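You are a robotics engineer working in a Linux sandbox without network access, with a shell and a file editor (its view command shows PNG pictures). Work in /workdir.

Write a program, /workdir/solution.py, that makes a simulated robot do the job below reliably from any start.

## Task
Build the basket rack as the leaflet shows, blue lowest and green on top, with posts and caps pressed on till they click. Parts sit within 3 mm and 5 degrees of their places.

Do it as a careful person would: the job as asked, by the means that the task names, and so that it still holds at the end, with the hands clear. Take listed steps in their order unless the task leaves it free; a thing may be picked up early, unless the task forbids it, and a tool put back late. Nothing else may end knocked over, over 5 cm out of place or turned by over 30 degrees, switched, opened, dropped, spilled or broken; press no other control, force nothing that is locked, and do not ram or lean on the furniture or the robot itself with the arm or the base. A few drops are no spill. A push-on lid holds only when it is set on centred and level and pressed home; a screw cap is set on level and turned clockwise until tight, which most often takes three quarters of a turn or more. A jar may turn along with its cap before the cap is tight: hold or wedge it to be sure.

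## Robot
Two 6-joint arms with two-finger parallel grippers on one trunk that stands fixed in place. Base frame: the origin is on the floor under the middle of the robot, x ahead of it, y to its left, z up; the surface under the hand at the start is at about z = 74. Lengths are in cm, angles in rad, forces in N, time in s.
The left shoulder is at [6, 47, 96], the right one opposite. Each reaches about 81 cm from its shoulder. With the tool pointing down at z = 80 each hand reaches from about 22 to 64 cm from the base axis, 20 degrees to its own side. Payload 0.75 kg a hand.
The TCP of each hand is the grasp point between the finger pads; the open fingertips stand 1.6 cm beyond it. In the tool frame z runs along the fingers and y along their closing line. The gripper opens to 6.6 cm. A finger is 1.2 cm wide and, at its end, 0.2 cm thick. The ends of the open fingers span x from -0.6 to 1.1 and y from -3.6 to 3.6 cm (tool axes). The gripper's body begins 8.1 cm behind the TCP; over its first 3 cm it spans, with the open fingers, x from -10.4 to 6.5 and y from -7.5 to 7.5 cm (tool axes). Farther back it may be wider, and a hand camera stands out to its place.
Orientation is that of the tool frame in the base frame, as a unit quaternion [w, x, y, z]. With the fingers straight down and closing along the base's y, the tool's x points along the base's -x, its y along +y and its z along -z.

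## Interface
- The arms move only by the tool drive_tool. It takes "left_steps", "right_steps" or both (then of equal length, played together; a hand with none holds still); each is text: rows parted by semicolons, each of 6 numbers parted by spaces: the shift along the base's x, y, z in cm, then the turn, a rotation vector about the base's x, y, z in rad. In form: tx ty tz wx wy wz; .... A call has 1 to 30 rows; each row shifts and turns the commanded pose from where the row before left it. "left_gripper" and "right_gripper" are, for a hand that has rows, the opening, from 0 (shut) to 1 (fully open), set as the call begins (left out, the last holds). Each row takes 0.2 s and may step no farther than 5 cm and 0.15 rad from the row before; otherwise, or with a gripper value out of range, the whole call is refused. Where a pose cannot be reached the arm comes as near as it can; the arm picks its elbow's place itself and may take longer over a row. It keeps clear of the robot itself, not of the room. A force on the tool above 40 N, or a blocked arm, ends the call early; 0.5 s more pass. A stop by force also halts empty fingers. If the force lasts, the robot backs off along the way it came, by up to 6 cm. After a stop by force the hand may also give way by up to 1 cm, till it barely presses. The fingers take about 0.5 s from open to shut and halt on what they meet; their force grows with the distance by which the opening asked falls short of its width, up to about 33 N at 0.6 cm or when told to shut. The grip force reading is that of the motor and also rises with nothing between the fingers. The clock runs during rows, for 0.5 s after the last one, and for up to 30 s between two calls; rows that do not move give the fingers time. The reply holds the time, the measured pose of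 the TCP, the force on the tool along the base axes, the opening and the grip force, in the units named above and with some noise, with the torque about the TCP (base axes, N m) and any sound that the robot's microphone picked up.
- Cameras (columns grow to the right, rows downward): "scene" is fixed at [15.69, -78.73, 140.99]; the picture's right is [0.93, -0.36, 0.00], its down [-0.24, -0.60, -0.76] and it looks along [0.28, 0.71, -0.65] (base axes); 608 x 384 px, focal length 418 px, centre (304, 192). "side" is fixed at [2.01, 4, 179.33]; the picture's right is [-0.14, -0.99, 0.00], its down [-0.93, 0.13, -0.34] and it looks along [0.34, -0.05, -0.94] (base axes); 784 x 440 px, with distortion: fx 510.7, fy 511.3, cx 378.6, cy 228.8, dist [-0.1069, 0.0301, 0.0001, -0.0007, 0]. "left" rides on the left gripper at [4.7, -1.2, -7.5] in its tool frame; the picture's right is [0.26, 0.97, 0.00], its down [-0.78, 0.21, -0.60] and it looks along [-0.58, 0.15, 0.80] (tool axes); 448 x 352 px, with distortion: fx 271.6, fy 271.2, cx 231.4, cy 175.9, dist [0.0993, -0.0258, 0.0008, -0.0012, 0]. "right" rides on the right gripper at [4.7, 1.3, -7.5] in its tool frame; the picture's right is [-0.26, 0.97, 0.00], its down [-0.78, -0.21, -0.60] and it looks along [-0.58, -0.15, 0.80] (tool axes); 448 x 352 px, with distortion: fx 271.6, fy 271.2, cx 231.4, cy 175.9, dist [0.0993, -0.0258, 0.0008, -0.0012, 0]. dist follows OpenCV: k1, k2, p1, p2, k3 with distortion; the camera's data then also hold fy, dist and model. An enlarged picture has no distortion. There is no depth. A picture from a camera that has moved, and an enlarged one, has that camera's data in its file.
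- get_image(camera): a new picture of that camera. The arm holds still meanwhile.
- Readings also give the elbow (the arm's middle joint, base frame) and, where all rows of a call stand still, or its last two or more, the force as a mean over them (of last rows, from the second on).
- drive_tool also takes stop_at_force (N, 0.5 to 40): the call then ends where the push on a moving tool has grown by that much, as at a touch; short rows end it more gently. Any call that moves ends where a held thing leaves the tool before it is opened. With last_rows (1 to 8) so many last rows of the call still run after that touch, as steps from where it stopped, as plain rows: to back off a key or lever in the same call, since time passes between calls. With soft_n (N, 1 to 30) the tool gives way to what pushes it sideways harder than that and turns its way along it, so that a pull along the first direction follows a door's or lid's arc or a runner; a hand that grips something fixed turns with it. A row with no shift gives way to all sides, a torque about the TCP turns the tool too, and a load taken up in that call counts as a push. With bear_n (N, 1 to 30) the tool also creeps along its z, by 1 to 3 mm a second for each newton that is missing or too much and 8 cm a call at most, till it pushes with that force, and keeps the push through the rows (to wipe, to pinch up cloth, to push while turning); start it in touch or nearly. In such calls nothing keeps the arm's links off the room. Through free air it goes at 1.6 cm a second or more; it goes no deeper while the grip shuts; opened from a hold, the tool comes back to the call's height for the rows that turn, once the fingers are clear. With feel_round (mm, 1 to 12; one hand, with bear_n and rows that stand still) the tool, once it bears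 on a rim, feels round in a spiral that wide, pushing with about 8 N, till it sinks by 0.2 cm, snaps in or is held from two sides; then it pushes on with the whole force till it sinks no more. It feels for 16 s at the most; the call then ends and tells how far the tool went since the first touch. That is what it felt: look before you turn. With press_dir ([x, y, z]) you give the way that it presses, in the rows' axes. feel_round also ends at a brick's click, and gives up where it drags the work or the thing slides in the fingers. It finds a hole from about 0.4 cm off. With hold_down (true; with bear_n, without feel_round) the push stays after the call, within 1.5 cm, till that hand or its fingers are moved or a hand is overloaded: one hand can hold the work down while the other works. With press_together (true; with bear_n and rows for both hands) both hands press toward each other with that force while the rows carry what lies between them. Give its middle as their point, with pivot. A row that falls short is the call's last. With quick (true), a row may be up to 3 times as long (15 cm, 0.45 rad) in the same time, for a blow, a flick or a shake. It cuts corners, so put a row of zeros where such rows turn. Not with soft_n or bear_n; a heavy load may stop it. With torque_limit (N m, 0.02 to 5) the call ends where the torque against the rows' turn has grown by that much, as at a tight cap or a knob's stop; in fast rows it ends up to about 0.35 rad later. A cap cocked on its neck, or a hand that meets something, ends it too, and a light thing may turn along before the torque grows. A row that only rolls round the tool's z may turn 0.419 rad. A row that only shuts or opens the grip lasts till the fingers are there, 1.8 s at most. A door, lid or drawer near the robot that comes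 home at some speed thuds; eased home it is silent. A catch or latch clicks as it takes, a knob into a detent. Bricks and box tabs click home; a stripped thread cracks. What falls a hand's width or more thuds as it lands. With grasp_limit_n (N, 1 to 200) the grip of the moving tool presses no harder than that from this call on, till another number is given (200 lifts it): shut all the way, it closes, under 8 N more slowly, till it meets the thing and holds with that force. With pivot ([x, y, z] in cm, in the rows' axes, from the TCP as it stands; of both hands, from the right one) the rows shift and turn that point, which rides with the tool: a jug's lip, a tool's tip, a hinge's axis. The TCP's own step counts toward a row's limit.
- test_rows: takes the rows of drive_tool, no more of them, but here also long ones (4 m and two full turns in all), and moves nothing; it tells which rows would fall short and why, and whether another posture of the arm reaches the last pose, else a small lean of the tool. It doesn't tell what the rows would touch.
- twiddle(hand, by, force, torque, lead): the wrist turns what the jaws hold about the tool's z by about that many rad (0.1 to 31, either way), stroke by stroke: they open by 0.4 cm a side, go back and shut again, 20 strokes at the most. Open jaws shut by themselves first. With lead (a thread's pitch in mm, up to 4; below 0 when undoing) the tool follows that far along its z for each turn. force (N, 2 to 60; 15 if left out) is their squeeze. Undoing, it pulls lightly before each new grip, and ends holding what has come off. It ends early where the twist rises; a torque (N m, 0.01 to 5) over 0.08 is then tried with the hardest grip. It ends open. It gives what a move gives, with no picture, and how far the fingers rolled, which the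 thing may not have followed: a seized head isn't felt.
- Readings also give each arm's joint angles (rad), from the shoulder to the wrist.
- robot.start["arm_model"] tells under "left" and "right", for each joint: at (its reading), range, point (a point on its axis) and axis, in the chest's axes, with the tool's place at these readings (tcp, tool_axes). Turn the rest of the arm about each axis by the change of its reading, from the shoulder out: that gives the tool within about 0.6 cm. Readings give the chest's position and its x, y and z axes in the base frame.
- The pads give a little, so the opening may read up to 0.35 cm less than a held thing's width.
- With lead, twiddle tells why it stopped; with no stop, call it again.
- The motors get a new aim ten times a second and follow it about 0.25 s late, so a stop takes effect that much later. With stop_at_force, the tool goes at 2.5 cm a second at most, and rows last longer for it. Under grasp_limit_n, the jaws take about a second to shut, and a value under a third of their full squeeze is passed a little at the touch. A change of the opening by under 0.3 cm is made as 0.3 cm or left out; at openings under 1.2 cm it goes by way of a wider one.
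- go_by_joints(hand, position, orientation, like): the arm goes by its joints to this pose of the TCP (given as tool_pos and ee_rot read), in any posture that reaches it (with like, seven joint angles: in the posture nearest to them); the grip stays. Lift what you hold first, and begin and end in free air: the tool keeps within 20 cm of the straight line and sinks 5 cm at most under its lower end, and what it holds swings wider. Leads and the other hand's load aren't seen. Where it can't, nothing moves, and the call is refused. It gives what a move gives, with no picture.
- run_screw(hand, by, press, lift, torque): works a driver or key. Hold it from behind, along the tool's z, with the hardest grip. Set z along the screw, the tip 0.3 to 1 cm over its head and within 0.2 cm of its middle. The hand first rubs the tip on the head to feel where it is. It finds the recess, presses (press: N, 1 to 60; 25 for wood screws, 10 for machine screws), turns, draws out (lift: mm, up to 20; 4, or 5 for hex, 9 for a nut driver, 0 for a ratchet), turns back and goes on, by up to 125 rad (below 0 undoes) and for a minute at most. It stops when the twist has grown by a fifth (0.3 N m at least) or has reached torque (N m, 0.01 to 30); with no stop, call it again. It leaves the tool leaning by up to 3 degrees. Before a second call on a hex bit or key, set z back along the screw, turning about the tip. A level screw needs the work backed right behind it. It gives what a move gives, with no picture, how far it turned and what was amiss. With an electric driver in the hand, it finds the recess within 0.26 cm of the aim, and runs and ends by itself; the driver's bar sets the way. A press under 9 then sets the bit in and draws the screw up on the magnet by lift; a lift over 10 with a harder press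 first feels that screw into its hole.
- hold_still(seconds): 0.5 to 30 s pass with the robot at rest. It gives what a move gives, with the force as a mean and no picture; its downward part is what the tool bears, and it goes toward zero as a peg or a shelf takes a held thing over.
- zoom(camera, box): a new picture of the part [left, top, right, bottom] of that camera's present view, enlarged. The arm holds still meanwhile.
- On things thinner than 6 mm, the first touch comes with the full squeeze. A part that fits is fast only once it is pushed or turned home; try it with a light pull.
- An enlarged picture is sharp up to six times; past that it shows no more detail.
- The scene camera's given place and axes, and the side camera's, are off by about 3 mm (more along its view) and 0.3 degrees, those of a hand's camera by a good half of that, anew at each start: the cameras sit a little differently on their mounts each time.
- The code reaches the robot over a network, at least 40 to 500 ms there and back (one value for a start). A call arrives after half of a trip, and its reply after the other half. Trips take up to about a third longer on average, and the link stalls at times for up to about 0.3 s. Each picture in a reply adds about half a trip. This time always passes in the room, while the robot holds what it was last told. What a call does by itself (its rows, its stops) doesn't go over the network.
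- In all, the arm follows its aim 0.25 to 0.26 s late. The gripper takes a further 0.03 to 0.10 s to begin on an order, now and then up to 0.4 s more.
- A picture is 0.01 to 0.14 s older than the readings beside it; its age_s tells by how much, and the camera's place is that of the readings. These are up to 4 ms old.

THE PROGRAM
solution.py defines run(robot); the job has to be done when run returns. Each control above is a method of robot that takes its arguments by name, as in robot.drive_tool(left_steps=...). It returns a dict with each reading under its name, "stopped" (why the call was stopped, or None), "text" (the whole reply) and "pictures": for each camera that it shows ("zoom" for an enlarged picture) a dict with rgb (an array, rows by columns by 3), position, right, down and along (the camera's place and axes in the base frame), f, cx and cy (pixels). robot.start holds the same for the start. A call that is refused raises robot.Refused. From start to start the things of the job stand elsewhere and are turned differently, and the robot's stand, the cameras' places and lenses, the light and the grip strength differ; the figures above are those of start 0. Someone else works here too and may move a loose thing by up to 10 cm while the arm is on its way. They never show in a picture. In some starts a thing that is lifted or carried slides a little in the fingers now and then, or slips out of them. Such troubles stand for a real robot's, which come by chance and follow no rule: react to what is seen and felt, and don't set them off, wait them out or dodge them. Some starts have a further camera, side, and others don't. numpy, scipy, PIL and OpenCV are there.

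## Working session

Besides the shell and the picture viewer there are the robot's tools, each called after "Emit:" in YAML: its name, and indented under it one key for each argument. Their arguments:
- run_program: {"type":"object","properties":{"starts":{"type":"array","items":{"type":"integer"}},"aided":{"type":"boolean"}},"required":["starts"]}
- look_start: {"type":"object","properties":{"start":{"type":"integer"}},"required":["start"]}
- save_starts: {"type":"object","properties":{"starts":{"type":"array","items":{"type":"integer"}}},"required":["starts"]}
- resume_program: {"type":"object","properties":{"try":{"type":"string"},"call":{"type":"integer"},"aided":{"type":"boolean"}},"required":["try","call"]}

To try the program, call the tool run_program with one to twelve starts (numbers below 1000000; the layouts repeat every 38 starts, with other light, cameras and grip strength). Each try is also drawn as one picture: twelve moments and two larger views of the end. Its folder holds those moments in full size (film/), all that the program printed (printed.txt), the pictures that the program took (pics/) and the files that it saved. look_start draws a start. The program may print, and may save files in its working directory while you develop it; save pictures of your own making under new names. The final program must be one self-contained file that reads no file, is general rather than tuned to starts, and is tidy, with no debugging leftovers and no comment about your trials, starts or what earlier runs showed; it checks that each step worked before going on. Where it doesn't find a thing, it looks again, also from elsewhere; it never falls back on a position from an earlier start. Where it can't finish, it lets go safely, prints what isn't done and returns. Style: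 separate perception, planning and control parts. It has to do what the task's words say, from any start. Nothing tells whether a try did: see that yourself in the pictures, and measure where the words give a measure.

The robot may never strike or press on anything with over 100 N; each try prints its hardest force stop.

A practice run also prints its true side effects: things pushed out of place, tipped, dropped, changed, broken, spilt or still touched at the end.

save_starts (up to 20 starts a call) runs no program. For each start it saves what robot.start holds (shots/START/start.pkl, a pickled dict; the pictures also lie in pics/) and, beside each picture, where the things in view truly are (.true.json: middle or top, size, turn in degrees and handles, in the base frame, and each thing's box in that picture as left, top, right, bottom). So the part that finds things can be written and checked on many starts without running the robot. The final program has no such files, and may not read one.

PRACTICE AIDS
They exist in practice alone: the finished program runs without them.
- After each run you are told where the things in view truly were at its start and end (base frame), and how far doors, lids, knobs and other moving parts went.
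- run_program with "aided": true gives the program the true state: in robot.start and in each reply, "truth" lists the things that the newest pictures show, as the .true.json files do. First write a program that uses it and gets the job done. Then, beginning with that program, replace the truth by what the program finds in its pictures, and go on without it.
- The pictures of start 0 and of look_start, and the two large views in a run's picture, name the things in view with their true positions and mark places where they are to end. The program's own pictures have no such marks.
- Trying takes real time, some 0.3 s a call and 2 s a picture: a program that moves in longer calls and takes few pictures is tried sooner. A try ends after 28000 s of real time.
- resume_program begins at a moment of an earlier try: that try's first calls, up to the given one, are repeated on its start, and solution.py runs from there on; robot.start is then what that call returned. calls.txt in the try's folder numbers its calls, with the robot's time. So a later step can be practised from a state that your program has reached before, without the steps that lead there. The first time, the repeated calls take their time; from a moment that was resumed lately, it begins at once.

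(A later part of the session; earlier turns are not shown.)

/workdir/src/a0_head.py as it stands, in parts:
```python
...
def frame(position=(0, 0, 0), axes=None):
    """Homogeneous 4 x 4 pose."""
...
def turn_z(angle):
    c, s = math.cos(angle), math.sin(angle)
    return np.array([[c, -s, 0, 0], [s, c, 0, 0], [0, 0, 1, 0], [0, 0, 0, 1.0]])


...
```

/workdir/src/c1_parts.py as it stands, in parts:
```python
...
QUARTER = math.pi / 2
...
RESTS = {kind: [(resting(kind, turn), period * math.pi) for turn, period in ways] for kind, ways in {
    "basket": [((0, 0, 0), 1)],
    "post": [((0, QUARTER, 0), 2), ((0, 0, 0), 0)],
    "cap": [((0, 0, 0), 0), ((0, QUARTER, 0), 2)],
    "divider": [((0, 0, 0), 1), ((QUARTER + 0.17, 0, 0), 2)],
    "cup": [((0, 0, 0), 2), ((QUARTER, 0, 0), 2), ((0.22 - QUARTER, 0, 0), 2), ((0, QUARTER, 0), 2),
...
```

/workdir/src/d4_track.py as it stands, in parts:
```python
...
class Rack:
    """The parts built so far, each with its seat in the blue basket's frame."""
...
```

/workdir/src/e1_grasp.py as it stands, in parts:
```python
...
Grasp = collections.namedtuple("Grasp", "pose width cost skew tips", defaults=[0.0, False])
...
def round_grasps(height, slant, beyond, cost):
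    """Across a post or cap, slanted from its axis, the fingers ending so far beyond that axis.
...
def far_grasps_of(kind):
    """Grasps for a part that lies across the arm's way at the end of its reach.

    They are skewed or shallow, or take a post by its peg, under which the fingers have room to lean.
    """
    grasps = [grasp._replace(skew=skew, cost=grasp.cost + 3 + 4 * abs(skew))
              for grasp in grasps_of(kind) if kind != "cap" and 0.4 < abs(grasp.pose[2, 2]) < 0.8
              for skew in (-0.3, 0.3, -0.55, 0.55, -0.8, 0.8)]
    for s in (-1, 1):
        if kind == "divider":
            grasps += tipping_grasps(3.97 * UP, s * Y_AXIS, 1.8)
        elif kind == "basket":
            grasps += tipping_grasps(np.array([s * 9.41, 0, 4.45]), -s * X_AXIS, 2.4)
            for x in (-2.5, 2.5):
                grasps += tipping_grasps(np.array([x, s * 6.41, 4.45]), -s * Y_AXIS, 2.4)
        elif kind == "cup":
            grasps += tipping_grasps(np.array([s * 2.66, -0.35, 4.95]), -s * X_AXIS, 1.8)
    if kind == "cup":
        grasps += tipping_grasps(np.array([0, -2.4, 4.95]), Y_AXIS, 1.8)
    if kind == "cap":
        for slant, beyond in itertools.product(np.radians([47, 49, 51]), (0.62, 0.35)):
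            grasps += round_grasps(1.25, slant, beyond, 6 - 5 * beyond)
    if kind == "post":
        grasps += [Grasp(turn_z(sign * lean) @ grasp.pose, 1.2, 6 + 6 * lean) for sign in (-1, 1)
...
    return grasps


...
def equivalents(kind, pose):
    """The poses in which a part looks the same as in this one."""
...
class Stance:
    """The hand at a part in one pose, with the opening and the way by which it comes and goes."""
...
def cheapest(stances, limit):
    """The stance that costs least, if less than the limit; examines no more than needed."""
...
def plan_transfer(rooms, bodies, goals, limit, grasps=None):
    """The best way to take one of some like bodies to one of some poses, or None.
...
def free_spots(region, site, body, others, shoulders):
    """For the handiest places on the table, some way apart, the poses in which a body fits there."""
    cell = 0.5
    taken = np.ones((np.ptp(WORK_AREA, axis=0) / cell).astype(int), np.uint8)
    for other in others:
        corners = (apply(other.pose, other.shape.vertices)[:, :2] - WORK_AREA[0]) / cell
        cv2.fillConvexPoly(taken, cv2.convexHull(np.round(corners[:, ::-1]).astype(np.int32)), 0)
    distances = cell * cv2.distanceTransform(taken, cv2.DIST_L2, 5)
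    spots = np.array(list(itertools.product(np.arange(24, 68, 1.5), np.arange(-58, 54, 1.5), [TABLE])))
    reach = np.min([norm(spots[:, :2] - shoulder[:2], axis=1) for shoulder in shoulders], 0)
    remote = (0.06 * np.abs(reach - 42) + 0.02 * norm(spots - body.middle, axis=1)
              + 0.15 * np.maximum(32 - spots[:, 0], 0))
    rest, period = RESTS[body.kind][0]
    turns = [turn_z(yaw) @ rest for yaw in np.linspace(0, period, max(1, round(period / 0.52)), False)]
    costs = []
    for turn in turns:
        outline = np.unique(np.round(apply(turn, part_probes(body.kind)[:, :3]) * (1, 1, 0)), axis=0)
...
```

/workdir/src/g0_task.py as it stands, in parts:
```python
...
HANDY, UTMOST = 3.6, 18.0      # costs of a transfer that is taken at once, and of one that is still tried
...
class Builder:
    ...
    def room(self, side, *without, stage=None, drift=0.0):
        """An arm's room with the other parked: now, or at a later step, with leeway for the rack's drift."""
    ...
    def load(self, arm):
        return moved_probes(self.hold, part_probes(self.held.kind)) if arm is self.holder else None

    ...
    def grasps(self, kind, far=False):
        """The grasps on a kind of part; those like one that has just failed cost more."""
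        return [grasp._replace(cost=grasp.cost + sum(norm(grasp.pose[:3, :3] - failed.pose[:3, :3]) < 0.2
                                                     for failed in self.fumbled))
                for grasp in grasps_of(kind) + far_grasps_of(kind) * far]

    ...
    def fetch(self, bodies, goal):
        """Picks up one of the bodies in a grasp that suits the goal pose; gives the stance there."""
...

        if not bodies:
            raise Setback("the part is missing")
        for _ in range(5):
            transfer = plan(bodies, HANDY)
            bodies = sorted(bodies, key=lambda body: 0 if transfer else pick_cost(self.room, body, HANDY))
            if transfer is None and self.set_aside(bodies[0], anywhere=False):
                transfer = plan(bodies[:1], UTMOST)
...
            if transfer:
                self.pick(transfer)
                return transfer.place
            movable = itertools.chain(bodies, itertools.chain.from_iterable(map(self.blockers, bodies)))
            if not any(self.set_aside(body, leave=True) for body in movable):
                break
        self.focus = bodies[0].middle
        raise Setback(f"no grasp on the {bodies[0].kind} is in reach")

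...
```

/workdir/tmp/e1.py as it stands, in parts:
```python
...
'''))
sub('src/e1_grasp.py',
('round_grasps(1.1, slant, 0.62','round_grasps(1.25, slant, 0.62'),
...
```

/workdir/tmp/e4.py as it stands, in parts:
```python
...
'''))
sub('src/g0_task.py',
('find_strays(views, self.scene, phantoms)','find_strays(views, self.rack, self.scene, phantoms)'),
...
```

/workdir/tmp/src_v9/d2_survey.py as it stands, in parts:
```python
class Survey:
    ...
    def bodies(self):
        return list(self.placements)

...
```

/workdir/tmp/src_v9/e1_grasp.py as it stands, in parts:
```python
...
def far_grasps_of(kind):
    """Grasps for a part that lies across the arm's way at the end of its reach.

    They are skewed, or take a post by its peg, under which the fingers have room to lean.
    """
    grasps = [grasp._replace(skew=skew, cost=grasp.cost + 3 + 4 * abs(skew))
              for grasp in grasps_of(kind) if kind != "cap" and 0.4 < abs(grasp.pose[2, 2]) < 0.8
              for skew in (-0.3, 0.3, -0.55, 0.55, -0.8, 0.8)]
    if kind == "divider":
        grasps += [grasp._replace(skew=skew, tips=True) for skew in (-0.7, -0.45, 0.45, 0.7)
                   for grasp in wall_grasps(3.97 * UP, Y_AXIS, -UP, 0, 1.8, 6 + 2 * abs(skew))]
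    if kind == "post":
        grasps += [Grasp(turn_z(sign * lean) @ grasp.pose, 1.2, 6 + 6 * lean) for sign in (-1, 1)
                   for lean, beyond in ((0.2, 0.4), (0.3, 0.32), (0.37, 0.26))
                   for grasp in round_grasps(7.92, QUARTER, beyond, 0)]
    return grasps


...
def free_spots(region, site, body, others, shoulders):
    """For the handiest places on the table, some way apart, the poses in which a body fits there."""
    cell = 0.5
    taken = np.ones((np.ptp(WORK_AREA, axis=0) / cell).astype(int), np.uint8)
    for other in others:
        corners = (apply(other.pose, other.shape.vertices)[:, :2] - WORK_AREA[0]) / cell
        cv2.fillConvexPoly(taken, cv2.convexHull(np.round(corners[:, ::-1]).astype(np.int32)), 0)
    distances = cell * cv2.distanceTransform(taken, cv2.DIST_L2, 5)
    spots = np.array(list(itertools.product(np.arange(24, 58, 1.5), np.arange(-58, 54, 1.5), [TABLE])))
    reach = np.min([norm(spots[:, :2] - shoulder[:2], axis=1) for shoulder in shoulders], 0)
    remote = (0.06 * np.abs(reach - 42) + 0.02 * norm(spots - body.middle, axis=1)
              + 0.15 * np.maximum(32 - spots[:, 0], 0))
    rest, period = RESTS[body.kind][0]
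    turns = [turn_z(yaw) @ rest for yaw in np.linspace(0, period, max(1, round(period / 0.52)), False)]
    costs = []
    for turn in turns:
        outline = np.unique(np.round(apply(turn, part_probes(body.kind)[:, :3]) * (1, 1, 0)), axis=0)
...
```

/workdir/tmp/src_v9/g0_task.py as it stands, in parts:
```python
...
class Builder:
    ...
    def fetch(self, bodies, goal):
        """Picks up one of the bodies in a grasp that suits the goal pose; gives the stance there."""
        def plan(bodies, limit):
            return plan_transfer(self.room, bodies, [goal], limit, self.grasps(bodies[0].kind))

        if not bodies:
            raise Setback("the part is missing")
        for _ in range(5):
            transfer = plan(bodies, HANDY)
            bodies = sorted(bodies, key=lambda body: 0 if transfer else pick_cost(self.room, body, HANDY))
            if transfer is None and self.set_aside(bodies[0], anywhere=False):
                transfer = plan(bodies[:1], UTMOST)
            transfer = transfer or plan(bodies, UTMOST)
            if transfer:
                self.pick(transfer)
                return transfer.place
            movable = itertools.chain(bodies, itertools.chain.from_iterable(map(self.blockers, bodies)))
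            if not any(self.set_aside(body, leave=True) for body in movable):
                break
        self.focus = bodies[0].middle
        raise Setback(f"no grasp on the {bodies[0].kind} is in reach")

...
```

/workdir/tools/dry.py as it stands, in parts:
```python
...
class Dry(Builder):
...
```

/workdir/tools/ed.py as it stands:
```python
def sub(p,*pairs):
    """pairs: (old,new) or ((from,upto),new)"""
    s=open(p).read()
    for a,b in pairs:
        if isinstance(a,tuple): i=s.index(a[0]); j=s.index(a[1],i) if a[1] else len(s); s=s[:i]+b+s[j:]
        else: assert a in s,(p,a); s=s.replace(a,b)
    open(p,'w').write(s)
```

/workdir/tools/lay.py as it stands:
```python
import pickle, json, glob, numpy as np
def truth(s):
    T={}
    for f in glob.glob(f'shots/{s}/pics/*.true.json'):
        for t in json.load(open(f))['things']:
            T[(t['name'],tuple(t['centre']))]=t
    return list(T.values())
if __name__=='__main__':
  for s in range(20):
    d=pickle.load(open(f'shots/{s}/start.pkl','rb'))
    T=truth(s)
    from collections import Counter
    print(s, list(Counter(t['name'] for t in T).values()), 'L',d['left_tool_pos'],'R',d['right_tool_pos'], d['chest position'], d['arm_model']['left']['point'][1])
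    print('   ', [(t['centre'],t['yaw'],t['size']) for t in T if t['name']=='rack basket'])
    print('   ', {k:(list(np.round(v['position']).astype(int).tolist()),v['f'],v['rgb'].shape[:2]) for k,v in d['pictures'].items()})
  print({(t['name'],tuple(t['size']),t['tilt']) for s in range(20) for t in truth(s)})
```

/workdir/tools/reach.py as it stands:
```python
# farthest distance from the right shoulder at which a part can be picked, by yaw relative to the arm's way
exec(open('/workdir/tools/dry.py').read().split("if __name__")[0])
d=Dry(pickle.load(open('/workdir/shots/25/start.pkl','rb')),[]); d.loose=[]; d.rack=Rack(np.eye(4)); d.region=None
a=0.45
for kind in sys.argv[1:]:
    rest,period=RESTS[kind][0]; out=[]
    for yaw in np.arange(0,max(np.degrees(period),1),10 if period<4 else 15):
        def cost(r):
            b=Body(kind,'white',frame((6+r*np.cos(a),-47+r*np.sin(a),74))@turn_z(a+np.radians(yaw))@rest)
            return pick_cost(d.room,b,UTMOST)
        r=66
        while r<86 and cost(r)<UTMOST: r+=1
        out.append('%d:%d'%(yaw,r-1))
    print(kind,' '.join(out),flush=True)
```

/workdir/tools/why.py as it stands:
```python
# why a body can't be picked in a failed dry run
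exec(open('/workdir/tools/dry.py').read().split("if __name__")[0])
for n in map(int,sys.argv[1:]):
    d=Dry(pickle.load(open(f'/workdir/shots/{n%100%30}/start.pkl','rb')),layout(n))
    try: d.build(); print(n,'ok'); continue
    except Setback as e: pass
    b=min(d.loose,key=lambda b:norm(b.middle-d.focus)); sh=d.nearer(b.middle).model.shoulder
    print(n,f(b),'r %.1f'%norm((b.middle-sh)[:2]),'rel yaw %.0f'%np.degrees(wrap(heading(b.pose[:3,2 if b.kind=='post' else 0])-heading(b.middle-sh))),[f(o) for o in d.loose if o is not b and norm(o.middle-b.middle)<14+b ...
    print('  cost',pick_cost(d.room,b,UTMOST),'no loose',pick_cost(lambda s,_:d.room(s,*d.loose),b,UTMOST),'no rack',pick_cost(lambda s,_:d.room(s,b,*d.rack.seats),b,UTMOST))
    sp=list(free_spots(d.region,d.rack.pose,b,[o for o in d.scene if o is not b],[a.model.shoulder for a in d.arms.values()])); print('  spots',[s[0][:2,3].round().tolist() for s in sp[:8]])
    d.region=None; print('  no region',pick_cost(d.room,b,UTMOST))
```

```bash
cd /workdir && cat > /tmp/e.py <<'EOF'
exec(open('/workdir/tools/ed.py').read())
sub('src/e1_grasp.py',
('''                   for lean, beyond in ((0.2, 0.4), (0.3, 0.32), (0.37, 0.26))
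                   for grasp in round_grasps(7.92, QUARTER, beyond, 0)]''','''                   for lean, beyond, slant in ((0.2, 0.4, 0), (0.3, 0.32, 0), (0.37, 0.26, 0), (0.42, 0.24, 0.15))
                   for grasp in round_grasps(7.92, QUARTER + slant, beyond, 0)]'''),
('np.arange(24, 58, 1.5), np.arange(-58, 54, 1.5)','np.arange(24, 68, 1.5), np.arange(-58, 54, 1.5)'))
sub('src/g0_task.py',
('''        def plan(bodies, limit):
            return plan_transfer(self.room, bodies, [goal], limit, self.grasps(bodies[0].kind))
''','''        def plan(bodies, limit, far=False):
            return plan_transfer(self.room, bodies, [goal], limit, self.grasps(bodies[0].kind, far))
'''),
('''            transfer = transfer or plan(bodies, UTMOST)
''','''            transfer = transfer or plan(bodies, UTMOST, far=bodies[0].kind == "basket")
'''))
EOF
python /tmp/e.py; python tools/dry.py 1050 1093 25 | cut -c1-600 & (python tools/why.py 1063; python tools/reach.py post); wait
```

```text
1063 post(74,25) r 71.4 rel yaw -80 []
  cost 18.0 no loose 18.0 no rack 18.0
  spots [[42.0, 36.0], [44.0, 44.0], [38.0, 24.0], [44.0, 29.0], [50.0, 38.0], [51.0, 30.0], [58.0, 42.0], [48.0, 23.0]]
  no region 18.0
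post 0:76 15:75 30:75 45:74 60:73 75:70 90:72 105:72 120:73 135:74 150:75 165:75 180:75 195:75 210:75 225:74 240:73 255:72 270:72 285:70 300:73 315:74 330:75 345:75
1050 ok 26s cpu, 331s travel site(39,0); 0A divider(44,0)>46,-37; 0A post(51,-6)>39,-26; 0A cap(47,10)>34,22; 1A post(49,-14)>40,-43; 1A cap(54,3)>52,32; post(53,-24) r 5.4(2.1+0.0); 3G post(53,-24)>48,-43; post(70,52) l 7.1(2.8+0.0); 3G post(70,52)>48,48; 4G green(68,-12)>66,-12; 5G cap(34,22)>NO; cap(49,22) l 4.3(0.4+1.8)
1093 ok 17s cpu, 352s travel site(42,-2); 0A divider(41,6)>48,-40; 0A post(41,-16)>42,-40; 0A post(41,-9)>57,-25; 0A cap(50,-6)>51,48; 0G blue(66,-3)>NO; blue(66,-3) r 8.8(0.9+0.0); post(44,18) l 6.0(0.2+1.1); 1A post(44,18)>42,24; 3G post(63,45)>48,42
25 ok 18s cpu, 314s travel site(40,3); 0A divider(36,8)>48,44; post(48,8) l 4.0(1.6+1.1); 0A post(48,8)>51,36; 0A cap(35,-3)>45,-22; 0A cap(46,2)>51,26; 0A cap(41,-6)>48,-40; 2A post(37,21)>39,22; green(73,-15) r 8.4(1.1+0.0); 4G green(73,-15)>57,-28; 7A cup(37,-12)>39,-22
```

```bash
cd /workdir && cat > /tmp/ps.py <<'EOF'
exec(open('/workdir/tools/dry.py').read().split("if __name__")[0])
d=Dry(pickle.load(open('/workdir/shots/25/start.pkl','rb')),[]); d.loose=[]; d.rack=Rack(np.eye(4)); d.region=None
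a=.45; room=d.room('right'); rest=RESTS['post'][0][0]
def reach(g,yaw):
    best=0
    for r in np.arange(70,75,.5):
        P=equivalents('post',frame((6+r*np.cos(a),-47+r*np.sin(a),74))@turn_z(a+np.radians(yaw))@rest)[0]
        if any(cheapest([Stance(room,None,'post',P,x)],99) for x in g): best=r
        else: break
    return best
for yaw in map(int,sys.argv[1:]):
    R=[]
    for lean,beyond,slant in itertools.product((.4,.5,.55,.6,.65,.7),(.15,.24,.32),(0,.15,.3,.45)):
        g=[Grasp(turn_z(s*lean)@x.pose,1.2,0) for s in(-1,1) for x in round_grasps(7.92,QUARTER+slant,beyond,0)]
        R.append((reach(g,yaw),beyond,'peg',lean,slant))
    print(yaw,[tuple(map(str,x)) for x in sorted(R)[::-1][:7]]); R=[]
    for lean,beyond,slant,h in itertools.product((.3,.4,.5,.6),(.2,.35),(0,.25,.45,.65,.85),(0.8,1.8)):
        g=[Grasp(turn_z(s*lean)@x.pose,2.1,0) for s in(-1,1) for x in round_grasps(h,QUARTER+slant,beyond,0)]
        R.append((reach(g,yaw),beyond,'body',lean,slant,h))
    print(yaw,[tuple(map(str,x)) for x in sorted(R)[::-1][:5]]); R=[]
    for skew,beyond,slant,h in itertools.product((.7,.8,.9,1.0),(0,.2,.5),np.radians((40,46,51,129,134,140)),(1.8,3.4,5)):
        g=[x._replace(skew=s*skew) for s in(-1,1) for x in round_grasps(h,slant,beyond,0)]
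        R.append((reach(g,yaw),-skew,beyond,round(np.degrees(slant)),h))
    print(yaw,'skew',[tuple(map(str,x)) for x in sorted(R)[::-1][:7]])
EOF
python /tmp/ps.py 70 & python /tmp/ps.py 80; wait
```

```text
80 [('71.5', '0.15', 'peg', '0.7', '0.15'), ('71.0', '0.24', 'peg', '0.7', '0'), ('71.0', '0.15', 'peg', '0.7', '0'), ('71.0', '0.15', 'peg', '0.65', '0.15'), ('70.5', '0.24', 'peg', '0.65', '0.15'), ('70.5', '0.15', 'peg', '0.65', '0'), ('70.0', '0.24', 'peg', '0.65', '0')]
80 [('0', '0.35', 'body', '0.6', '0.85', '1.8'), ('0', '0.35', 'body', '0.6', '0.85', '0.8'), ('0', '0.35', 'body', '0.6', '0.65', '1.8'), ('0', '0.35', 'body', '0.6', '0.65', '0.8'), ('0', '0.35', 'body', '0.6', '0.45', '1.8')]
80 skew [('70.5', '-0.9', '0.5', '140', '3.4'), ('70.5', '-0.9', '0.5', '140', '1.8'), ('70.5', '-0.9', '0.2', '140', '3.4'), ('70.5', '-0.9', '0.2', '140', '1.8'), ('70.5', '-0.9', '0', '140', '3.4'), ('70.5', '-0.9', '0', '140', '1.8'), ('70.0', '-0.9', '0.5', '134', '3.4')]
70 [('70.5', '0.15', 'peg', '0.7', '0.15'), ('70.0', '0.24', 'peg', '0.65', '0.15'), ('70.0', '0.15', 'peg', '0.65', '0.15'), ('0', '0.32', 'peg', '0.7', '0.45'), ('0', '0.32', 'peg', '0.7', '0.3'), ('0', '0.32', 'peg', '0.7', '0.15'), ('0', '0.32', 'peg', '0.7', '0')]
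70 [('70.0', '0.2', 'body', '0.5', '0', '0.8'), ('0', '0.35', 'body', '0.6', '0.85', '1.8'), ('0', '0.35', 'body', '0.6', '0.85', '0.8'), ('0', '0.35', 'body', '0.6', '0.65', '1.8'), ('0', '0.35', 'body', '0.6', '0.65', '0.8')]
70 skew [('72.5', '-0.9', '0.5', '140', '1.8'), ('72.5', '-0.9', '0.2', '140', '1.8'), ('72.5', '-0.9', '0', '140', '1.8'), ('72.0', '-0.8', '0', '140', '1.8'), ('72.0', '-0.9', '0.5', '140', '3.4'), ('72.0', '-0.9', '0.2', '140', '3.4'), ('72.0', '-0.9', '0.2', '134', '1.8')]
```

```bash
cd /workdir && cat > /tmp/e.py <<'EOF'
exec(open('/workdir/tools/ed.py').read())
sub('src/e1_grasp.py',
('''                   for lean, beyond, slant in ((0.2, 0.4, 0), (0.3, 0.32, 0), (0.37, 0.26, 0), (0.42, 0.24, 0.15))
                   for grasp in round_grasps(7.92, QUARTER + slant, beyond, 0)]''','''                   for lean, beyond in ((0.2, 0.4), (0.3, 0.32), (0.37, 0.26))
                   for grasp in round_grasps(7.92, QUARTER, beyond, 0)]'''))
EOF
python /tmp/e.py; rm -rf tmp/src_v10; cp -r src tmp/src_v10; python tools/build.py exp/debug.py && python tools/smoke.py
```

```text
[4 0s c0] PRINT Setback: the right arm refused: stub
undefined: set()
```

Emit:
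run_program:
  starts: [25,63,101,29,67,20,22,24,26,44,129]
  aided: true

```text
start 25: the program ran to its end; ended at 1203 s after 1037 calls; force stops 0; side effects: none; picture: runs/025_start25/film.png
truly, at the start (base frame, cm): rack basket middle [63.2, 11.1, 76.8], turned -87.0 degrees; rack basket middle [63.2, 37.9, 76.8], turned -90.0 degrees; rack basket middle [72.7, -15.2, 76.8], turned 122.0 degrees; basket divider middle [36.2, 7.6, 76.0], turned -100.0 degrees; hook-on cup middle [45.0, 31.5, 76.5], turned 54.0 degrees; hook-on cup middle [36.8, -12.2, 76.5], turned -55.0 degrees; rack post middle [42.1, 49.9, 75.0], turned -142.0 degrees; rack post middle [37.1, 21.4, 75.0], turned 2.0 degrees; rack post middle [34.3, 43.6, 75.0], turned 109.0 degrees; rack post middle [37.0, 30.9, 75.0], turned 66.0 degrees; rack post middle [48.0, 8.4, 75.0], turned -10.0 degrees; rack post middle [54.0, -29.6, 75.0], turned -127.0 degrees; rack post middle [35.8, -20.3, 75.0], turned 160.0 degrees; rack post middle [44.2, -30.2, 75.0], turned 140.0 degrees; corner cap middle [34.8, -2.7, 75.2], turned 39.0 degrees; corner cap middle [45.9, 2.1, 75.2], turned 136.0 degrees
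truly, at the end (base frame, cm): rack basket middle [40.7, 3.2, 76.9], turned -92.0 degrees; rack basket middle [40.8, 3.2, 88.4], turned -92.0 degrees; rack basket middle [40.8, 3.3, 99.9], turned -92.0 degrees; basket divider middle [40.8, 3.3, 99.4], turned 178.0 degrees; hook-on cup middle [41.1, 14.7, 99.3], turned 178.0 degrees; hook-on cup middle [40.3, -8.2, 99.3], turned -2.0 degrees; rack post middle [47.5, 12.4, 94.1], turned 74.0 degrees; rack post middle [34.0, -5.9, 94.1], turned 159.0 degrees; rack post middle [34.7, 12.8, 82.6], turned -122.0 degrees; rack post middle [34.7, 12.8, 94.1], turned 73.0 degrees; rack post middle [47.5, 12.3, 82.6], turned 144.0 degrees; rack post middle [46.8, -6.4, 94.1], turned -70.0 degrees; rack post middle [34.0, -6.0, 82.6], turned -62.0 degrees; rack post middle [46.8, -6.4, 82.6], turned -78.0 degrees; corner cap middle [46.8, -6.3, 102.7], turned 121.0 degrees; corner cap middle [34.7, 12.9, 102.7], turned -162.0 degrees

start 63: the program ran to its end; ended at 1322 s after 989 calls; force stops 0; side effects: none; picture: runs/025_start63/film.png
truly, at the start (base frame, cm): rack basket middle [63.2, 11.1, 76.8], turned -87.0 degrees; rack basket middle [63.2, 37.9, 76.8], turned -90.0 degrees; rack basket middle [72.7, -15.2, 76.8], turned 122.0 degrees; basket divider middle [36.2, 7.6, 76.0], turned -100.0 degrees; hook-on cup middle [45.0, 31.5, 76.5], turned 54.0 degrees; hook-on cup middle [36.8, -12.2, 76.5], turned -55.0 degrees; rack post middle [42.1, 49.9, 75.0], turned -142.0 degrees; rack post middle [37.1, 21.4, 75.0], turned 2.0 degrees; rack post middle [34.3, 43.6, 75.0], turned 109.0 degrees; rack post middle [37.0, 30.9, 75.0], turned 66.0 degrees; rack post middle [48.0,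 8.4, 75.0], turned -10.0 degrees; rack post middle [54.0, -29.6, 75.0], turned -127.0 degrees; rack post middle [35.8, -20.3, 75.0], turned 160.0 degrees; rack post middle [44.2, -30.2, 75.0], turned 140.0 degrees; corner cap middle [34.8, -2.7, 75.2], turned 39.0 degrees; corner cap middle [45.9, 2.1, 75.2], turned 136.0 degrees
truly, at the end (base frame, cm): rack basket middle [39.9, 2.8, 76.9], turned -89.0 degrees; rack basket middle [39.9, 2.8, 88.4], turned -89.0 degrees; rack basket middle [39.9, 2.7, 99.9], turned 91.0 degrees; basket divider middle [39.9, 2.7, 99.4], turned -179.0 degrees; hook-on cup middle [39.8, 14.2, 99.3], turned -179.0 degrees; hook-on cup middle [40.0, -8.7, 99.3], turned 1.0 degrees; rack post middle [46.2, 12.2, 94.1], turned 61.0 degrees; rack post middle [33.6, -6.7, 94.1], turned 125.0 degrees; rack post middle [33.4, 12.1, 82.6], turned 90.0 degrees; rack post middle [33.4, 12.1, 94.1], turned 61.0 degrees; rack post middle [46.2, 12.3, 82.6], turned 87.0 degrees; rack post middle [33.6, -6.7, 82.6], turned -59.0 degrees; rack post middle [46.4, -6.6, 94.1], turned -74.0 degrees; rack post middle [46.4, -6.5, 82.6], turned -75.0 degrees; corner cap middle [33.4, 12.0, 102.7], turned 97.0 degrees; corner cap middle [33.6, -6.8, 102.7], turned 97.0 degrees

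start 101: the program ran to its end; ended at 1074 s after 1030 calls; force stops 0; side effects: none; picture: runs/025_start101/film.png
truly, at the start (base frame, cm): rack basket middle [63.2, 11.1, 76.8], turned -87.0 degrees; rack basket middle [63.2, 37.8, 76.8], turned -90.0 degrees; rack basket middle [72.7, -15.2, 76.8], turned 122.0 degrees; basket divider middle [36.2, 7.6, 76.0], turned -100.0 degrees; hook-on cup middle [45.1, 31.5, 76.5], turned 54.0 degrees; hook-on cup middle [36.8, -12.2, 76.5], turned -55.0 degrees; rack post middle [42.1, 49.9, 75.0], turned -142.0 degrees; rack post middle [37.1, 21.4, 75.0], turned 2.0 degrees; rack post middle [34.3, 43.6, 75.0], turned 109.0 degrees; rack post middle [37.0, 30.9, 75.0], turned 66.0 degrees; rack post middle [48.0, 8.3, 75.0], turned -10.0 degrees; rack post middle [54.0, -29.6, 75.0], turned -127.0 degrees; rack post middle [35.8, -20.3, 75.0], turned 160.0 degrees; rack post middle [44.2, -30.2, 75.0], turned 140.0 degrees; corner cap middle [34.8, -2.7, 75.2], turned 39.0 degrees; corner cap middle [45.9, 2.1, 75.2], turned 136.0 degrees
truly, at the end (base frame, cm): rack basket middle [40.4, 3.3, 76.9], turned -90.0 degrees; rack basket middle [40.5, 3.4, 88.4], turned -90.0 degrees; rack basket middle [40.5, 3.4, 99.9], turned -90.0 degrees; basket divider middle [40.5, 3.3, 99.4], turned -180.0 degrees; hook-on cup middle [40.5, 14.8, 99.3], turned -180.0 degrees; hook-on cup middle [40.6, -8.1, 99.3], turned 0.0 degrees; rack post middle [34.0, 12.7, 94.1], turned 60.0 degrees; rack post middle [34.1, -6.1, 94.1], turned 176.0 degrees; rack post middle [46.7, 12.8, 82.6], turned -161.0 degrees; rack post middle [33.9, 12.7, 82.6], turned -115.0 degrees; rack post middle [46.8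, 12.8, 94.1], turned 87.0 degrees; rack post middle [46.9, -6.0, 94.1], turned -75.0 degrees; rack post middle [34.1, -6.1, 82.6], turned -65.0 degrees; rack post middle [46.9, -6.0, 82.6], turned -75.0 degrees; corner cap middle [47.0, -6.0, 102.7], turned 147.0 degrees; corner cap middle [34.0, 12.7, 102.7], turned -172.0 degrees

start 29: the program ran to its end; ended at 1367 s after 1031 calls; force stops 0; side effects: none; picture: runs/025_start29/film.png
truly, at the start (base frame, cm): rack basket middle [55.7, 5.8, 76.8], turned 81.0 degrees; rack basket middle [48.5, 28.2, 76.8], turned 172.0 degrees; rack basket middle [62.0, -26.5, 76.8], turned -17.0 degrees; basket divider middle [29.1, -3.6, 76.0], turned 16.0 degrees; hook-on cup middle [43.2, 45.7, 76.5], turned -149.0 degrees; hook-on cup middle [42.0, -10.4, 76.5], turned 91.0 degrees; rack post middle [29.9, 46.7, 75.0], turned -172.0 degrees; rack post middle [27.4, 12.9, 75.0], turned 21.0 degrees; rack post middle [28.4, 4.8, 75.0], turned -62.0 degrees; rack post middle [33.5, 31.7, 75.0], turned -80.0 degrees; rack post middle [34.1, -15.2, 75.0], turned 56.0 degrees; rack post middle [38.5, 9.5, 75.0], turned -106.0 degrees; rack post middle [48.7, -48.1, 75.0], turned -84.0 degrees; rack post middle [35.5, -42.3, 75.0], turned -56.0 degrees; corner cap middle [57.8, -12.5, 75.2], turned 32.0 degrees; corner cap middle [26.3, 25.8, 75.2], turned -9.0 degrees
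truly, at the end (base frame, cm): rack basket middle [40.3, 0.2, 76.9], turned 78.0 degrees; rack basket middle [40.3, 0.3, 88.4], turned 78.0 degrees; rack basket middle [40.4, 0.3, 99.9], turned 78.0 degrees; basket divider middle [40.4, 0.4, 99.4], turned -12.0 degrees; hook-on cup middle [42.7, 11.5, 99.3], turned 168.0 degrees; hook-on cup middle [38.1, -10.9, 99.3], turned -12.0 degrees; rack post middle [35.9, 10.8, 94.1], turned 48.0 degrees; rack post middle [48.4, 8.2, 82.6], turned -174.0 degrees; rack post middle [44.6, -10.3, 82.6], turned -46.0 degrees; rack post middle [48.5, 8.2, 94.1], turned 79.0 degrees; rack post middle [44.7, -10.2, 94.1], turned -52.0 degrees; rack post middle [35.9, 10.7, 82.6], turned -118.0 degrees; rack post middle [32.1, -7.7, 82.6], turned -41.0 degrees; rack post middle [32.2, -7.6, 94.1], turned -75.0 degrees; corner cap middle [32.2, -7.6, 102.7], turned 107.0 degrees; corner cap middle [48.5, 8.2, 102.7], turned 133.0 degrees

start 67: the program ran to its end; ended at 1322 s after 999 calls; force stops 0; side effects: none; picture: runs/025_start67/film.png
truly, at the start (base frame, cm): rack basket middle [55.7, 5.8, 76.8], turned 81.0 degrees; rack basket middle [48.5, 28.2, 76.8], turned 172.0 degrees; rack basket middle [62.0, -26.5, 76.8], turned -17.0 degrees; basket divider middle [29.1, -3.6, 76.0], turned 16.0 degrees; hook-on cup middle [43.2, 45.7, 76.5], turned -149.0 degrees; hook-on cup middle [42.0, -10.4, 76.5], turned 91.0 degrees; rack post middle [29.9, 46.7, 75.0], turned -172.0 degrees; rack post middle [27.4, 12.9, 75.0], turned 21.0 degrees; rack post middle [28.4, 4.8, 75.0], turned -62.0 degrees; rack post middle [33.5, 31.7, 75.0], turned -80.0 degrees; rack post middle [34.1, -15.2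, 75.0], turned 56.0 degrees; rack post middle [38.5, 9.5, 75.0], turned -106.0 degrees; rack post middle [48.7, -48.1, 75.0], turned -84.0 degrees; rack post middle [35.5, -42.3, 75.0], turned -56.0 degrees; corner cap middle [57.8, -12.5, 75.2], turned 32.0 degrees; corner cap middle [26.3, 25.8, 75.2], turned -9.0 degrees
truly, at the end (base frame, cm): rack basket middle [40.3, 0.0, 76.9], turned 79.0 degrees; rack basket middle [40.3, 0.1, 88.4], turned 79.0 degrees; rack basket middle [40.3, 0.1, 99.9], turned 79.0 degrees; basket divider middle [40.2, 0.2, 99.4], turned 169.0 degrees; hook-on cup middle [42.5, 11.4, 99.3], turned 169.0 degrees; hook-on cup middle [38.2, -11.1, 99.3], turned -11.0 degrees; rack post middle [35.8, 10.5, 94.1], turned 49.0 degrees; rack post middle [48.4, 8.0, 82.6], turned 160.0 degrees; rack post middle [32.2, -8.0, 82.6], turned -8.0 degrees; rack post middle [48.4, 8.1, 94.1], turned 80.0 degrees; rack post middle [32.2, -7.9, 94.1], turned -61.0 degrees; rack post middle [35.8, 10.5, 82.6], turned -130.0 degrees; rack post middle [44.8, -10.4, 82.6], turned -56.0 degrees; rack post middle [44.8, -10.4, 94.1], turned -71.0 degrees; corner cap middle [32.2, -7.9, 102.7], turned 114.0 degrees; corner cap middle [48.4, 8.1, 102.7], turned 129.0 degrees

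start 20: the program ran to its end; ended at 1297 s after 966 calls; force stops 0; side effects: none; picture: runs/025_start20/film.png
truly, at the start (base frame, cm): rack basket middle [50.8, 4.7, 76.8], turned 99.0 degrees; rack basket middle [52.1, 33.3, 76.8], turned -173.0 degrees; rack basket middle [58.4, -21.7, 76.8], turned 124.0 degrees; basket divider middle [22.3, 13.4, 76.0], turned -96.0 degrees; hook-on cup middle [28.7, 31.4, 76.5], turned -137.0 degrees; hook-on cup middle [26.3, -34.8, 76.5], turned 157.0 degrees; rack post middle [31.2, 15.9, 75.0], turned -59.0 degrees; rack post middle [34.4, 40.5, 75.0], turned 151.0 degrees; rack post middle [56.3, 21.1, 75.0], turned -169.0 degrees; rack post middle [46.5, 19.6, 75.0], turned -146.0 degrees; rack post middle [33.5, -24.0, 75.0], turned -117.0 degrees; rack post middle [37.5, -35.0, 75.0], turned 43.0 degrees; rack post middle [40.1, -26.4, 75.0], turned 18.0 degrees; rack post middle [30.1, -19.3, 75.0], turned 91.0 degrees; corner cap middle [39.2, -16.1, 75.2], turned -148.0 degrees; corner cap middle [30.0, 22.5, 75.2], turned 179.0 degrees
truly, at the end (base frame, cm): rack basket middle [35.9, -0.3, 76.9], turned 91.0 degrees; rack basket middle [35.9, -0.2, 88.4], turned 91.0 degrees; rack basket middle [35.8, -0.2, 99.9], turned 91.0 degrees; basket divider middle [35.9, -0.3, 99.4], turned 1.0 degrees; hook-on cup middle [35.7, 11.2, 99.3], turned -179.0 degrees; hook-on cup middle [35.9, -11.7, 99.3], turned 1.0 degrees; rack post middle [29.3, 9.0, 82.6], turned 20.0 degrees; rack post middle [29.3, 9.1, 94.1], turned 61.0 degrees; rack post middle [42.1, 9.2, 82.6], turned 43.0 degrees; rack post middle [42.1, 9.3, 94.1], turned 61.0 degrees; rack post middle [29.6, -9.7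, 94.1], turned -60.0 degrees; rack post middle [42.4, -9.6, 82.6], turned 155.0 degrees; rack post middle [29.6, -9.8, 82.6], turned -61.0 degrees; rack post middle [42.4, -9.5, 94.1], turned -59.0 degrees; corner cap middle [29.3, 9.1, 102.7], turned 86.0 degrees; corner cap middle [42.1, 9.3, 102.7], turned 9.0 degrees

start 22: the program ran to its end; ended at 1162 s after 1016 calls; force stops 0; side effects: none; picture: runs/025_start22/film.png
truly, at the start (base frame, cm): rack basket middle [61.5, -19.6, 76.8], turned -12.0 degrees; rack basket middle [53.8, 25.2, 76.8], turned -83.0 degrees; rack basket middle [56.8, -46.6, 76.8], turned -87.0 degrees; basket divider middle [32.9, -2.8, 76.0], turned -118.0 degrees; hook-on cup middle [41.9, -5.9, 76.5], turned 13.0 degrees; hook-on cup middle [42.7, -42.0, 76.5], turned -53.0 degrees; rack post middle [45.7, 3.5, 75.0], turned 53.0 degrees; rack post middle [57.2, 1.7, 75.0], turned 73.0 degrees; rack post middle [38.2, 36.3, 75.0], turned -177.0 degrees; rack post middle [32.2, 27.9, 75.0], turned -162.0 degrees; rack post middle [26.5, -37.1, 75.0], turned 172.0 degrees; rack post middle [42.8, -17.9, 75.0], turned -53.0 degrees; rack post middle [34.4, -30.7, 75.0], turned 22.0 degrees; rack post middle [32.7, -52.6, 75.0], turned -71.0 degrees; corner cap middle [26.0, 3.1, 75.2], turned -72.0 degrees; corner cap middle [40.0, 12.4, 75.2], turned -81.0 degrees
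truly, at the end (base frame, cm): rack basket middle [37.5, -2.2, 76.9], turned 91.0 degrees; rack basket middle [37.5, -2.2, 88.4], turned -89.0 degrees; rack basket middle [37.5, -2.2, 99.9], turned -89.0 degrees; basket divider middle [37.6, -2.2, 99.4], turned 1.0 degrees; hook-on cup middle [37.3, 9.2, 99.3], turned -179.0 degrees; hook-on cup middle [37.8, -13.7, 99.3], turned 1.0 degrees; rack post middle [31.0, 7.1, 94.1], turned 65.0 degrees; rack post middle [31.0, 7.2, 82.6], turned 91.0 degrees; rack post middle [31.2, -11.7, 94.1], turned -51.0 degrees; rack post middle [44.0, -11.5, 82.6], turned -60.0 degrees; rack post middle [31.2, -11.6, 82.6], turned -60.0 degrees; rack post middle [44.0, -11.6, 94.1], turned -24.0 degrees; corner cap middle [44.1, -11.5, 102.7], turned -144.0 degrees; corner cap middle [43.8, 7.3, 102.7], turned 1.0 degrees; corner cap middle [31.3, -11.7, 102.7], turned -29.0 degrees; corner cap middle [31.0, 7.1, 102.7], turned 143.0 degrees

start 24: the program ran to its end; ended at 1066 s after 949 calls; force stops 0; side effects: none; picture: runs/025_start24/film.png
truly, at the start (base frame, cm): rack basket middle [52.0, -2.0, 76.8], turned -90.0 degrees; rack basket middle [57.5, 23.5, 76.8], turned -76.0 degrees; rack basket middle [63.8, -30.6, 76.8], turned -164.0 degrees; basket divider middle [31.8, 1.3, 76.0], turned -94.0 degrees; hook-on cup middle [41.7, 34.0, 76.5], turned -12.0 degrees; hook-on cup middle [30.8, -16.2, 76.5], turned 163.0 degrees; rack post middle [41.9, 14.1, 75.0], turned 75.0 degrees; rack post middle [63.2, 4.6, 75.0], turned 134.0 degrees; rack post middle [30.0, 25.3, 75.0], turned -69.0 degrees; rack post middle [33.9, 17.1, 75.0], turned -12.0 degrees; rack post middle [32.5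, -28.4, 75.0], turned -40.0 degrees; rack post middle [63.7, -5.3, 75.0], turned -61.0 degrees; rack post middle [42.8, -45.6, 75.0], turned -118.0 degrees; rack post middle [42.2, -30.6, 75.0], turned 81.0 degrees; corner cap middle [39.5, 23.9, 75.2], turned -84.0 degrees; corner cap middle [44.8, 25.9, 75.2], turned -162.0 degrees
truly, at the end (base frame, cm): rack basket middle [37.7, -1.4, 76.9], turned -100.0 degrees; rack basket middle [37.7, -1.3, 88.4], turned -100.0 degrees; rack basket middle [37.7, -1.3, 99.9], turned -100.0 degrees; basket divider middle [37.8, -1.3, 99.4], turned 170.0 degrees; hook-on cup middle [39.7, 10.0, 99.3], turned 170.0 degrees; hook-on cup middle [35.8, -12.6, 99.3], turned -10.0 degrees; rack post middle [45.6, 6.8, 82.6], turned 96.0 degrees; rack post middle [45.6, 6.8, 94.1], turned 80.0 degrees; rack post middle [33.0, 9.0, 94.1], turned -145.0 degrees; rack post middle [33.0, 9.0, 82.6], turned 32.0 degrees; rack post middle [42.4, -11.7, 94.1], turned -55.0 degrees; rack post middle [29.8, -9.5, 94.1], turned -104.0 degrees; rack post middle [42.4, -11.7, 82.6], turned -71.0 degrees; rack post middle [29.8, -9.6, 82.6], turned -41.0 degrees; corner cap middle [33.0, 9.1, 102.7], turned -121.0 degrees; corner cap middle [45.6, 6.9, 102.7], turned -90.0 degrees

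start 26: the program ran to its end; ended at 1408 s after 1036 calls; force stops 0; side effects: none; picture: runs/025_start26/film.png
truly, at the start (base frame, cm): rack basket middle [52.0, -2.0, 76.8], turned -90.0 degrees; rack basket middle [53.8, 26.6, 76.8], turned 86.0 degrees; rack basket middle [63.5, -32.9, 76.8], turned -171.0 degrees; basket divider middle [29.4, -4.9, 76.0], turned -93.0 degrees; hook-on cup middle [31.5, 27.6, 76.5], turned 147.0 degrees; hook-on cup middle [33.1, -23.2, 76.5], turned -176.0 degrees; rack post middle [65.0, -4.3, 75.0], turned 27.0 degrees; rack post middle [39.6, 31.2, 75.0], turned -95.0 degrees; rack post middle [38.4, 16.2, 75.0], turned -163.0 degrees; rack post middle [30.1, 14.2, 75.0], turned 77.0 degrees; rack post middle [47.9, -18.8, 75.0], turned 140.0 degrees; rack post middle [61.4, -18.3, 75.0], turned 117.0 degrees; rack post middle [43.4, -28.8, 75.0], turned -6.0 degrees; rack post middle [46.7, -45.8, 75.0], turned -50.0 degrees; corner cap middle [36.0, 5.6, 75.2], turned 177.0 degrees; corner cap middle [38.3, -0.6, 75.2], turned 102.0 degrees
truly, at the end (base frame, cm): rack basket middle [40.6, 0.6, 76.9], turned -91.0 degrees; rack basket middle [40.6, 0.6, 88.4], turned 89.0 degrees; rack basket middle [40.6, 0.5, 99.9], turned -91.0 degrees; basket divider middle [40.7, 0.5, 99.4], turned 0.0 degrees; hook-on cup middle [40.8, 11.9, 99.3], turned 179.0 degrees; hook-on cup middle [40.5, -11.0, 99.3], turned -1.0 degrees; rack post middle [46.9, -8.9, 94.1], turned -79.0 degrees; rack post middle [34.3, 10.1, 82.6], turned 48.0 degrees; rack post middle [46.9, -8.8, 82.6], turned -76.0 degrees; rack post middle [34.3, 10.0, 94.1], turned -136.0 degrees; rack post middle [34.1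, -8.8, 94.1], turned -61.0 degrees; rack post middle [34.1, -8.7, 82.6], turned -30.0 degrees; corner cap middle [46.9, -9.0, 102.7], turned 94.0 degrees; corner cap middle [47.1, 9.8, 102.7], turned -171.0 degrees; corner cap middle [34.3, 9.9, 102.7], turned 110.0 degrees; corner cap middle [34.1, -8.9, 102.7], turned -52.0 degrees

start 44: the program ran to its end; ended at 1241 s after 913 calls; force stops 0; side effects: none; picture: runs/025_start44/film.png
truly, at the start (base frame, cm): rack basket middle [56.6, 3.5, 76.8], turned 2.0 degrees; rack basket middle [54.9, 23.9, 76.8], turned -87.0 degrees; rack basket middle [64.4, -31.7, 76.8], turned 22.0 degrees; basket divider middle [66.2, -7.8, 76.0], turned -2.0 degrees; hook-on cup middle [36.1, 21.9, 76.5], turned 84.0 degrees; hook-on cup middle [44.3, -29.2, 76.5], turned -75.0 degrees; rack post middle [39.0, 1.1, 75.0], turned 83.0 degrees; rack post middle [32.7, 14.4, 75.0], turned 158.0 degrees; rack post middle [38.0, 41.1, 75.0], turned -144.0 degrees; rack post middle [36.6, 30.7, 75.0], turned 47.0 degrees; rack post middle [39.0, -13.8, 75.0], turned -27.0 degrees; rack post middle [29.4, -11.5, 75.0], turned 102.0 degrees; rack post middle [40.3, -40.8, 75.0], turned 10.0 degrees; rack post middle [51.1, -47.7, 75.0], turned -119.0 degrees; corner cap middle [50.0, -15.1, 75.2], turned -99.0 degrees; corner cap middle [42.3, 11.6, 75.2], turned 60.0 degrees
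truly, at the end (base frame, cm): rack basket middle [40.4, -1.3, 76.9], turned 89.0 degrees; rack basket middle [40.3, -1.2, 88.4], turned -91.0 degrees; rack basket middle [40.3, -1.2, 99.9], turned 89.0 degrees; basket divider middle [40.2, -1.2, 99.4], turned 179.0 degrees; hook-on cup middle [40.5, 10.2, 99.3], turned 179.0 degrees; hook-on cup middle [40.2, -12.7, 99.3], turned -1.0 degrees; rack post middle [46.9, 8.0, 82.6], turned 64.0 degrees; rack post middle [34.1, 8.3, 94.1], turned -150.0 degrees; rack post middle [34.1, 8.2, 82.6], turned 60.0 degrees; rack post middle [46.9, 8.1, 94.1], turned 74.0 degrees; rack post middle [46.6, -10.7, 94.1], turned -64.0 degrees; rack post middle [33.8, -10.6, 82.6], turned -42.0 degrees; rack post middle [33.8, -10.5, 94.1], turned 134.0 degrees; rack post middle [46.6, -10.8, 82.6], turned 149.0 degrees; corner cap middle [34.1, 8.3, 102.7], turned -177.0 degrees; corner cap middle [46.9, 8.1, 102.7], turned 176.0 degrees

start 129: the program ran to its end; ended at 1433 s after 935 calls; force stops 0; side effects: none; picture: runs/025_start129/film.png
truly, at the start (base frame, cm): rack basket middle [51.2, -5.5, 76.8], turned -89.0 degrees; rack basket middle [54.1, 22.8, 76.8], turned 92.0 degrees; rack basket middle [61.0, -42.7, 76.8], turned 63.0 degrees; basket divider middle [34.3, -8.9, 76.0], turned 7.0 degrees; hook-on cup middle [32.1, 33.7, 76.5], turned -86.0 degrees; hook-on cup middle [40.7, -37.0, 76.5], turned 135.0 degrees; rack post middle [49.0, 37.3, 75.0], turned 165.0 degrees; rack post middle [35.5, -1.2, 75.0], turned -179.0 degrees; rack post middle [39.8, 24.2, 75.0], turned -154.0 degrees; rack post middle [31.6, 19.3, 75.0], turned -107.0 degrees; rack post middle [39.6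, -16.0, 75.0], turned 104.0 degrees; rack post middle [35.3, -51.4, 75.0], turned 36.0 degrees; rack post middle [42.6, -49.2, 75.0], turned -88.0 degrees; rack post middle [59.7, -20.5, 75.0], turned 162.0 degrees; corner cap middle [46.6, -20.9, 75.2], turned -175.0 degrees; corner cap middle [27.3, 1.8, 75.2], turned -110.0 degrees
truly, at the end (base frame, cm): rack basket middle [37.8, 0.9, 76.9], turned -90.0 degrees; rack basket middle [37.8, 0.9, 88.4], turned 90.0 degrees; rack basket middle [37.9, 0.8, 99.9], turned 90.0 degrees; basket divider middle [37.9, 0.8, 99.4], turned -179.0 degrees; hook-on cup middle [37.9, 12.3, 99.3], turned -180.0 degrees; hook-on cup middle [37.9, -10.6, 99.3], turned 0.0 degrees; rack post middle [44.3, -8.5, 94.1], turned -70.0 degrees; rack post middle [31.3, 10.3, 82.6], turned 61.0 degrees; rack post middle [31.4, 10.3, 94.1], turned -146.0 degrees; rack post middle [31.5, -8.5, 94.1], turned -60.0 degrees; rack post middle [31.4, -8.5, 82.6], turned -74.0 degrees; rack post middle [44.2, -8.4, 82.6], turned 151.0 degrees; corner cap middle [31.5, -8.6, 102.7], turned -152.0 degrees; corner cap middle [31.4, 10.2, 102.7], turned -156.0 degrees; corner cap middle [44.3, -8.5, 102.7], turned -54.0 degrees; corner cap middle [44.2, 10.3, 102.7], turned -152.0 degrees
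```

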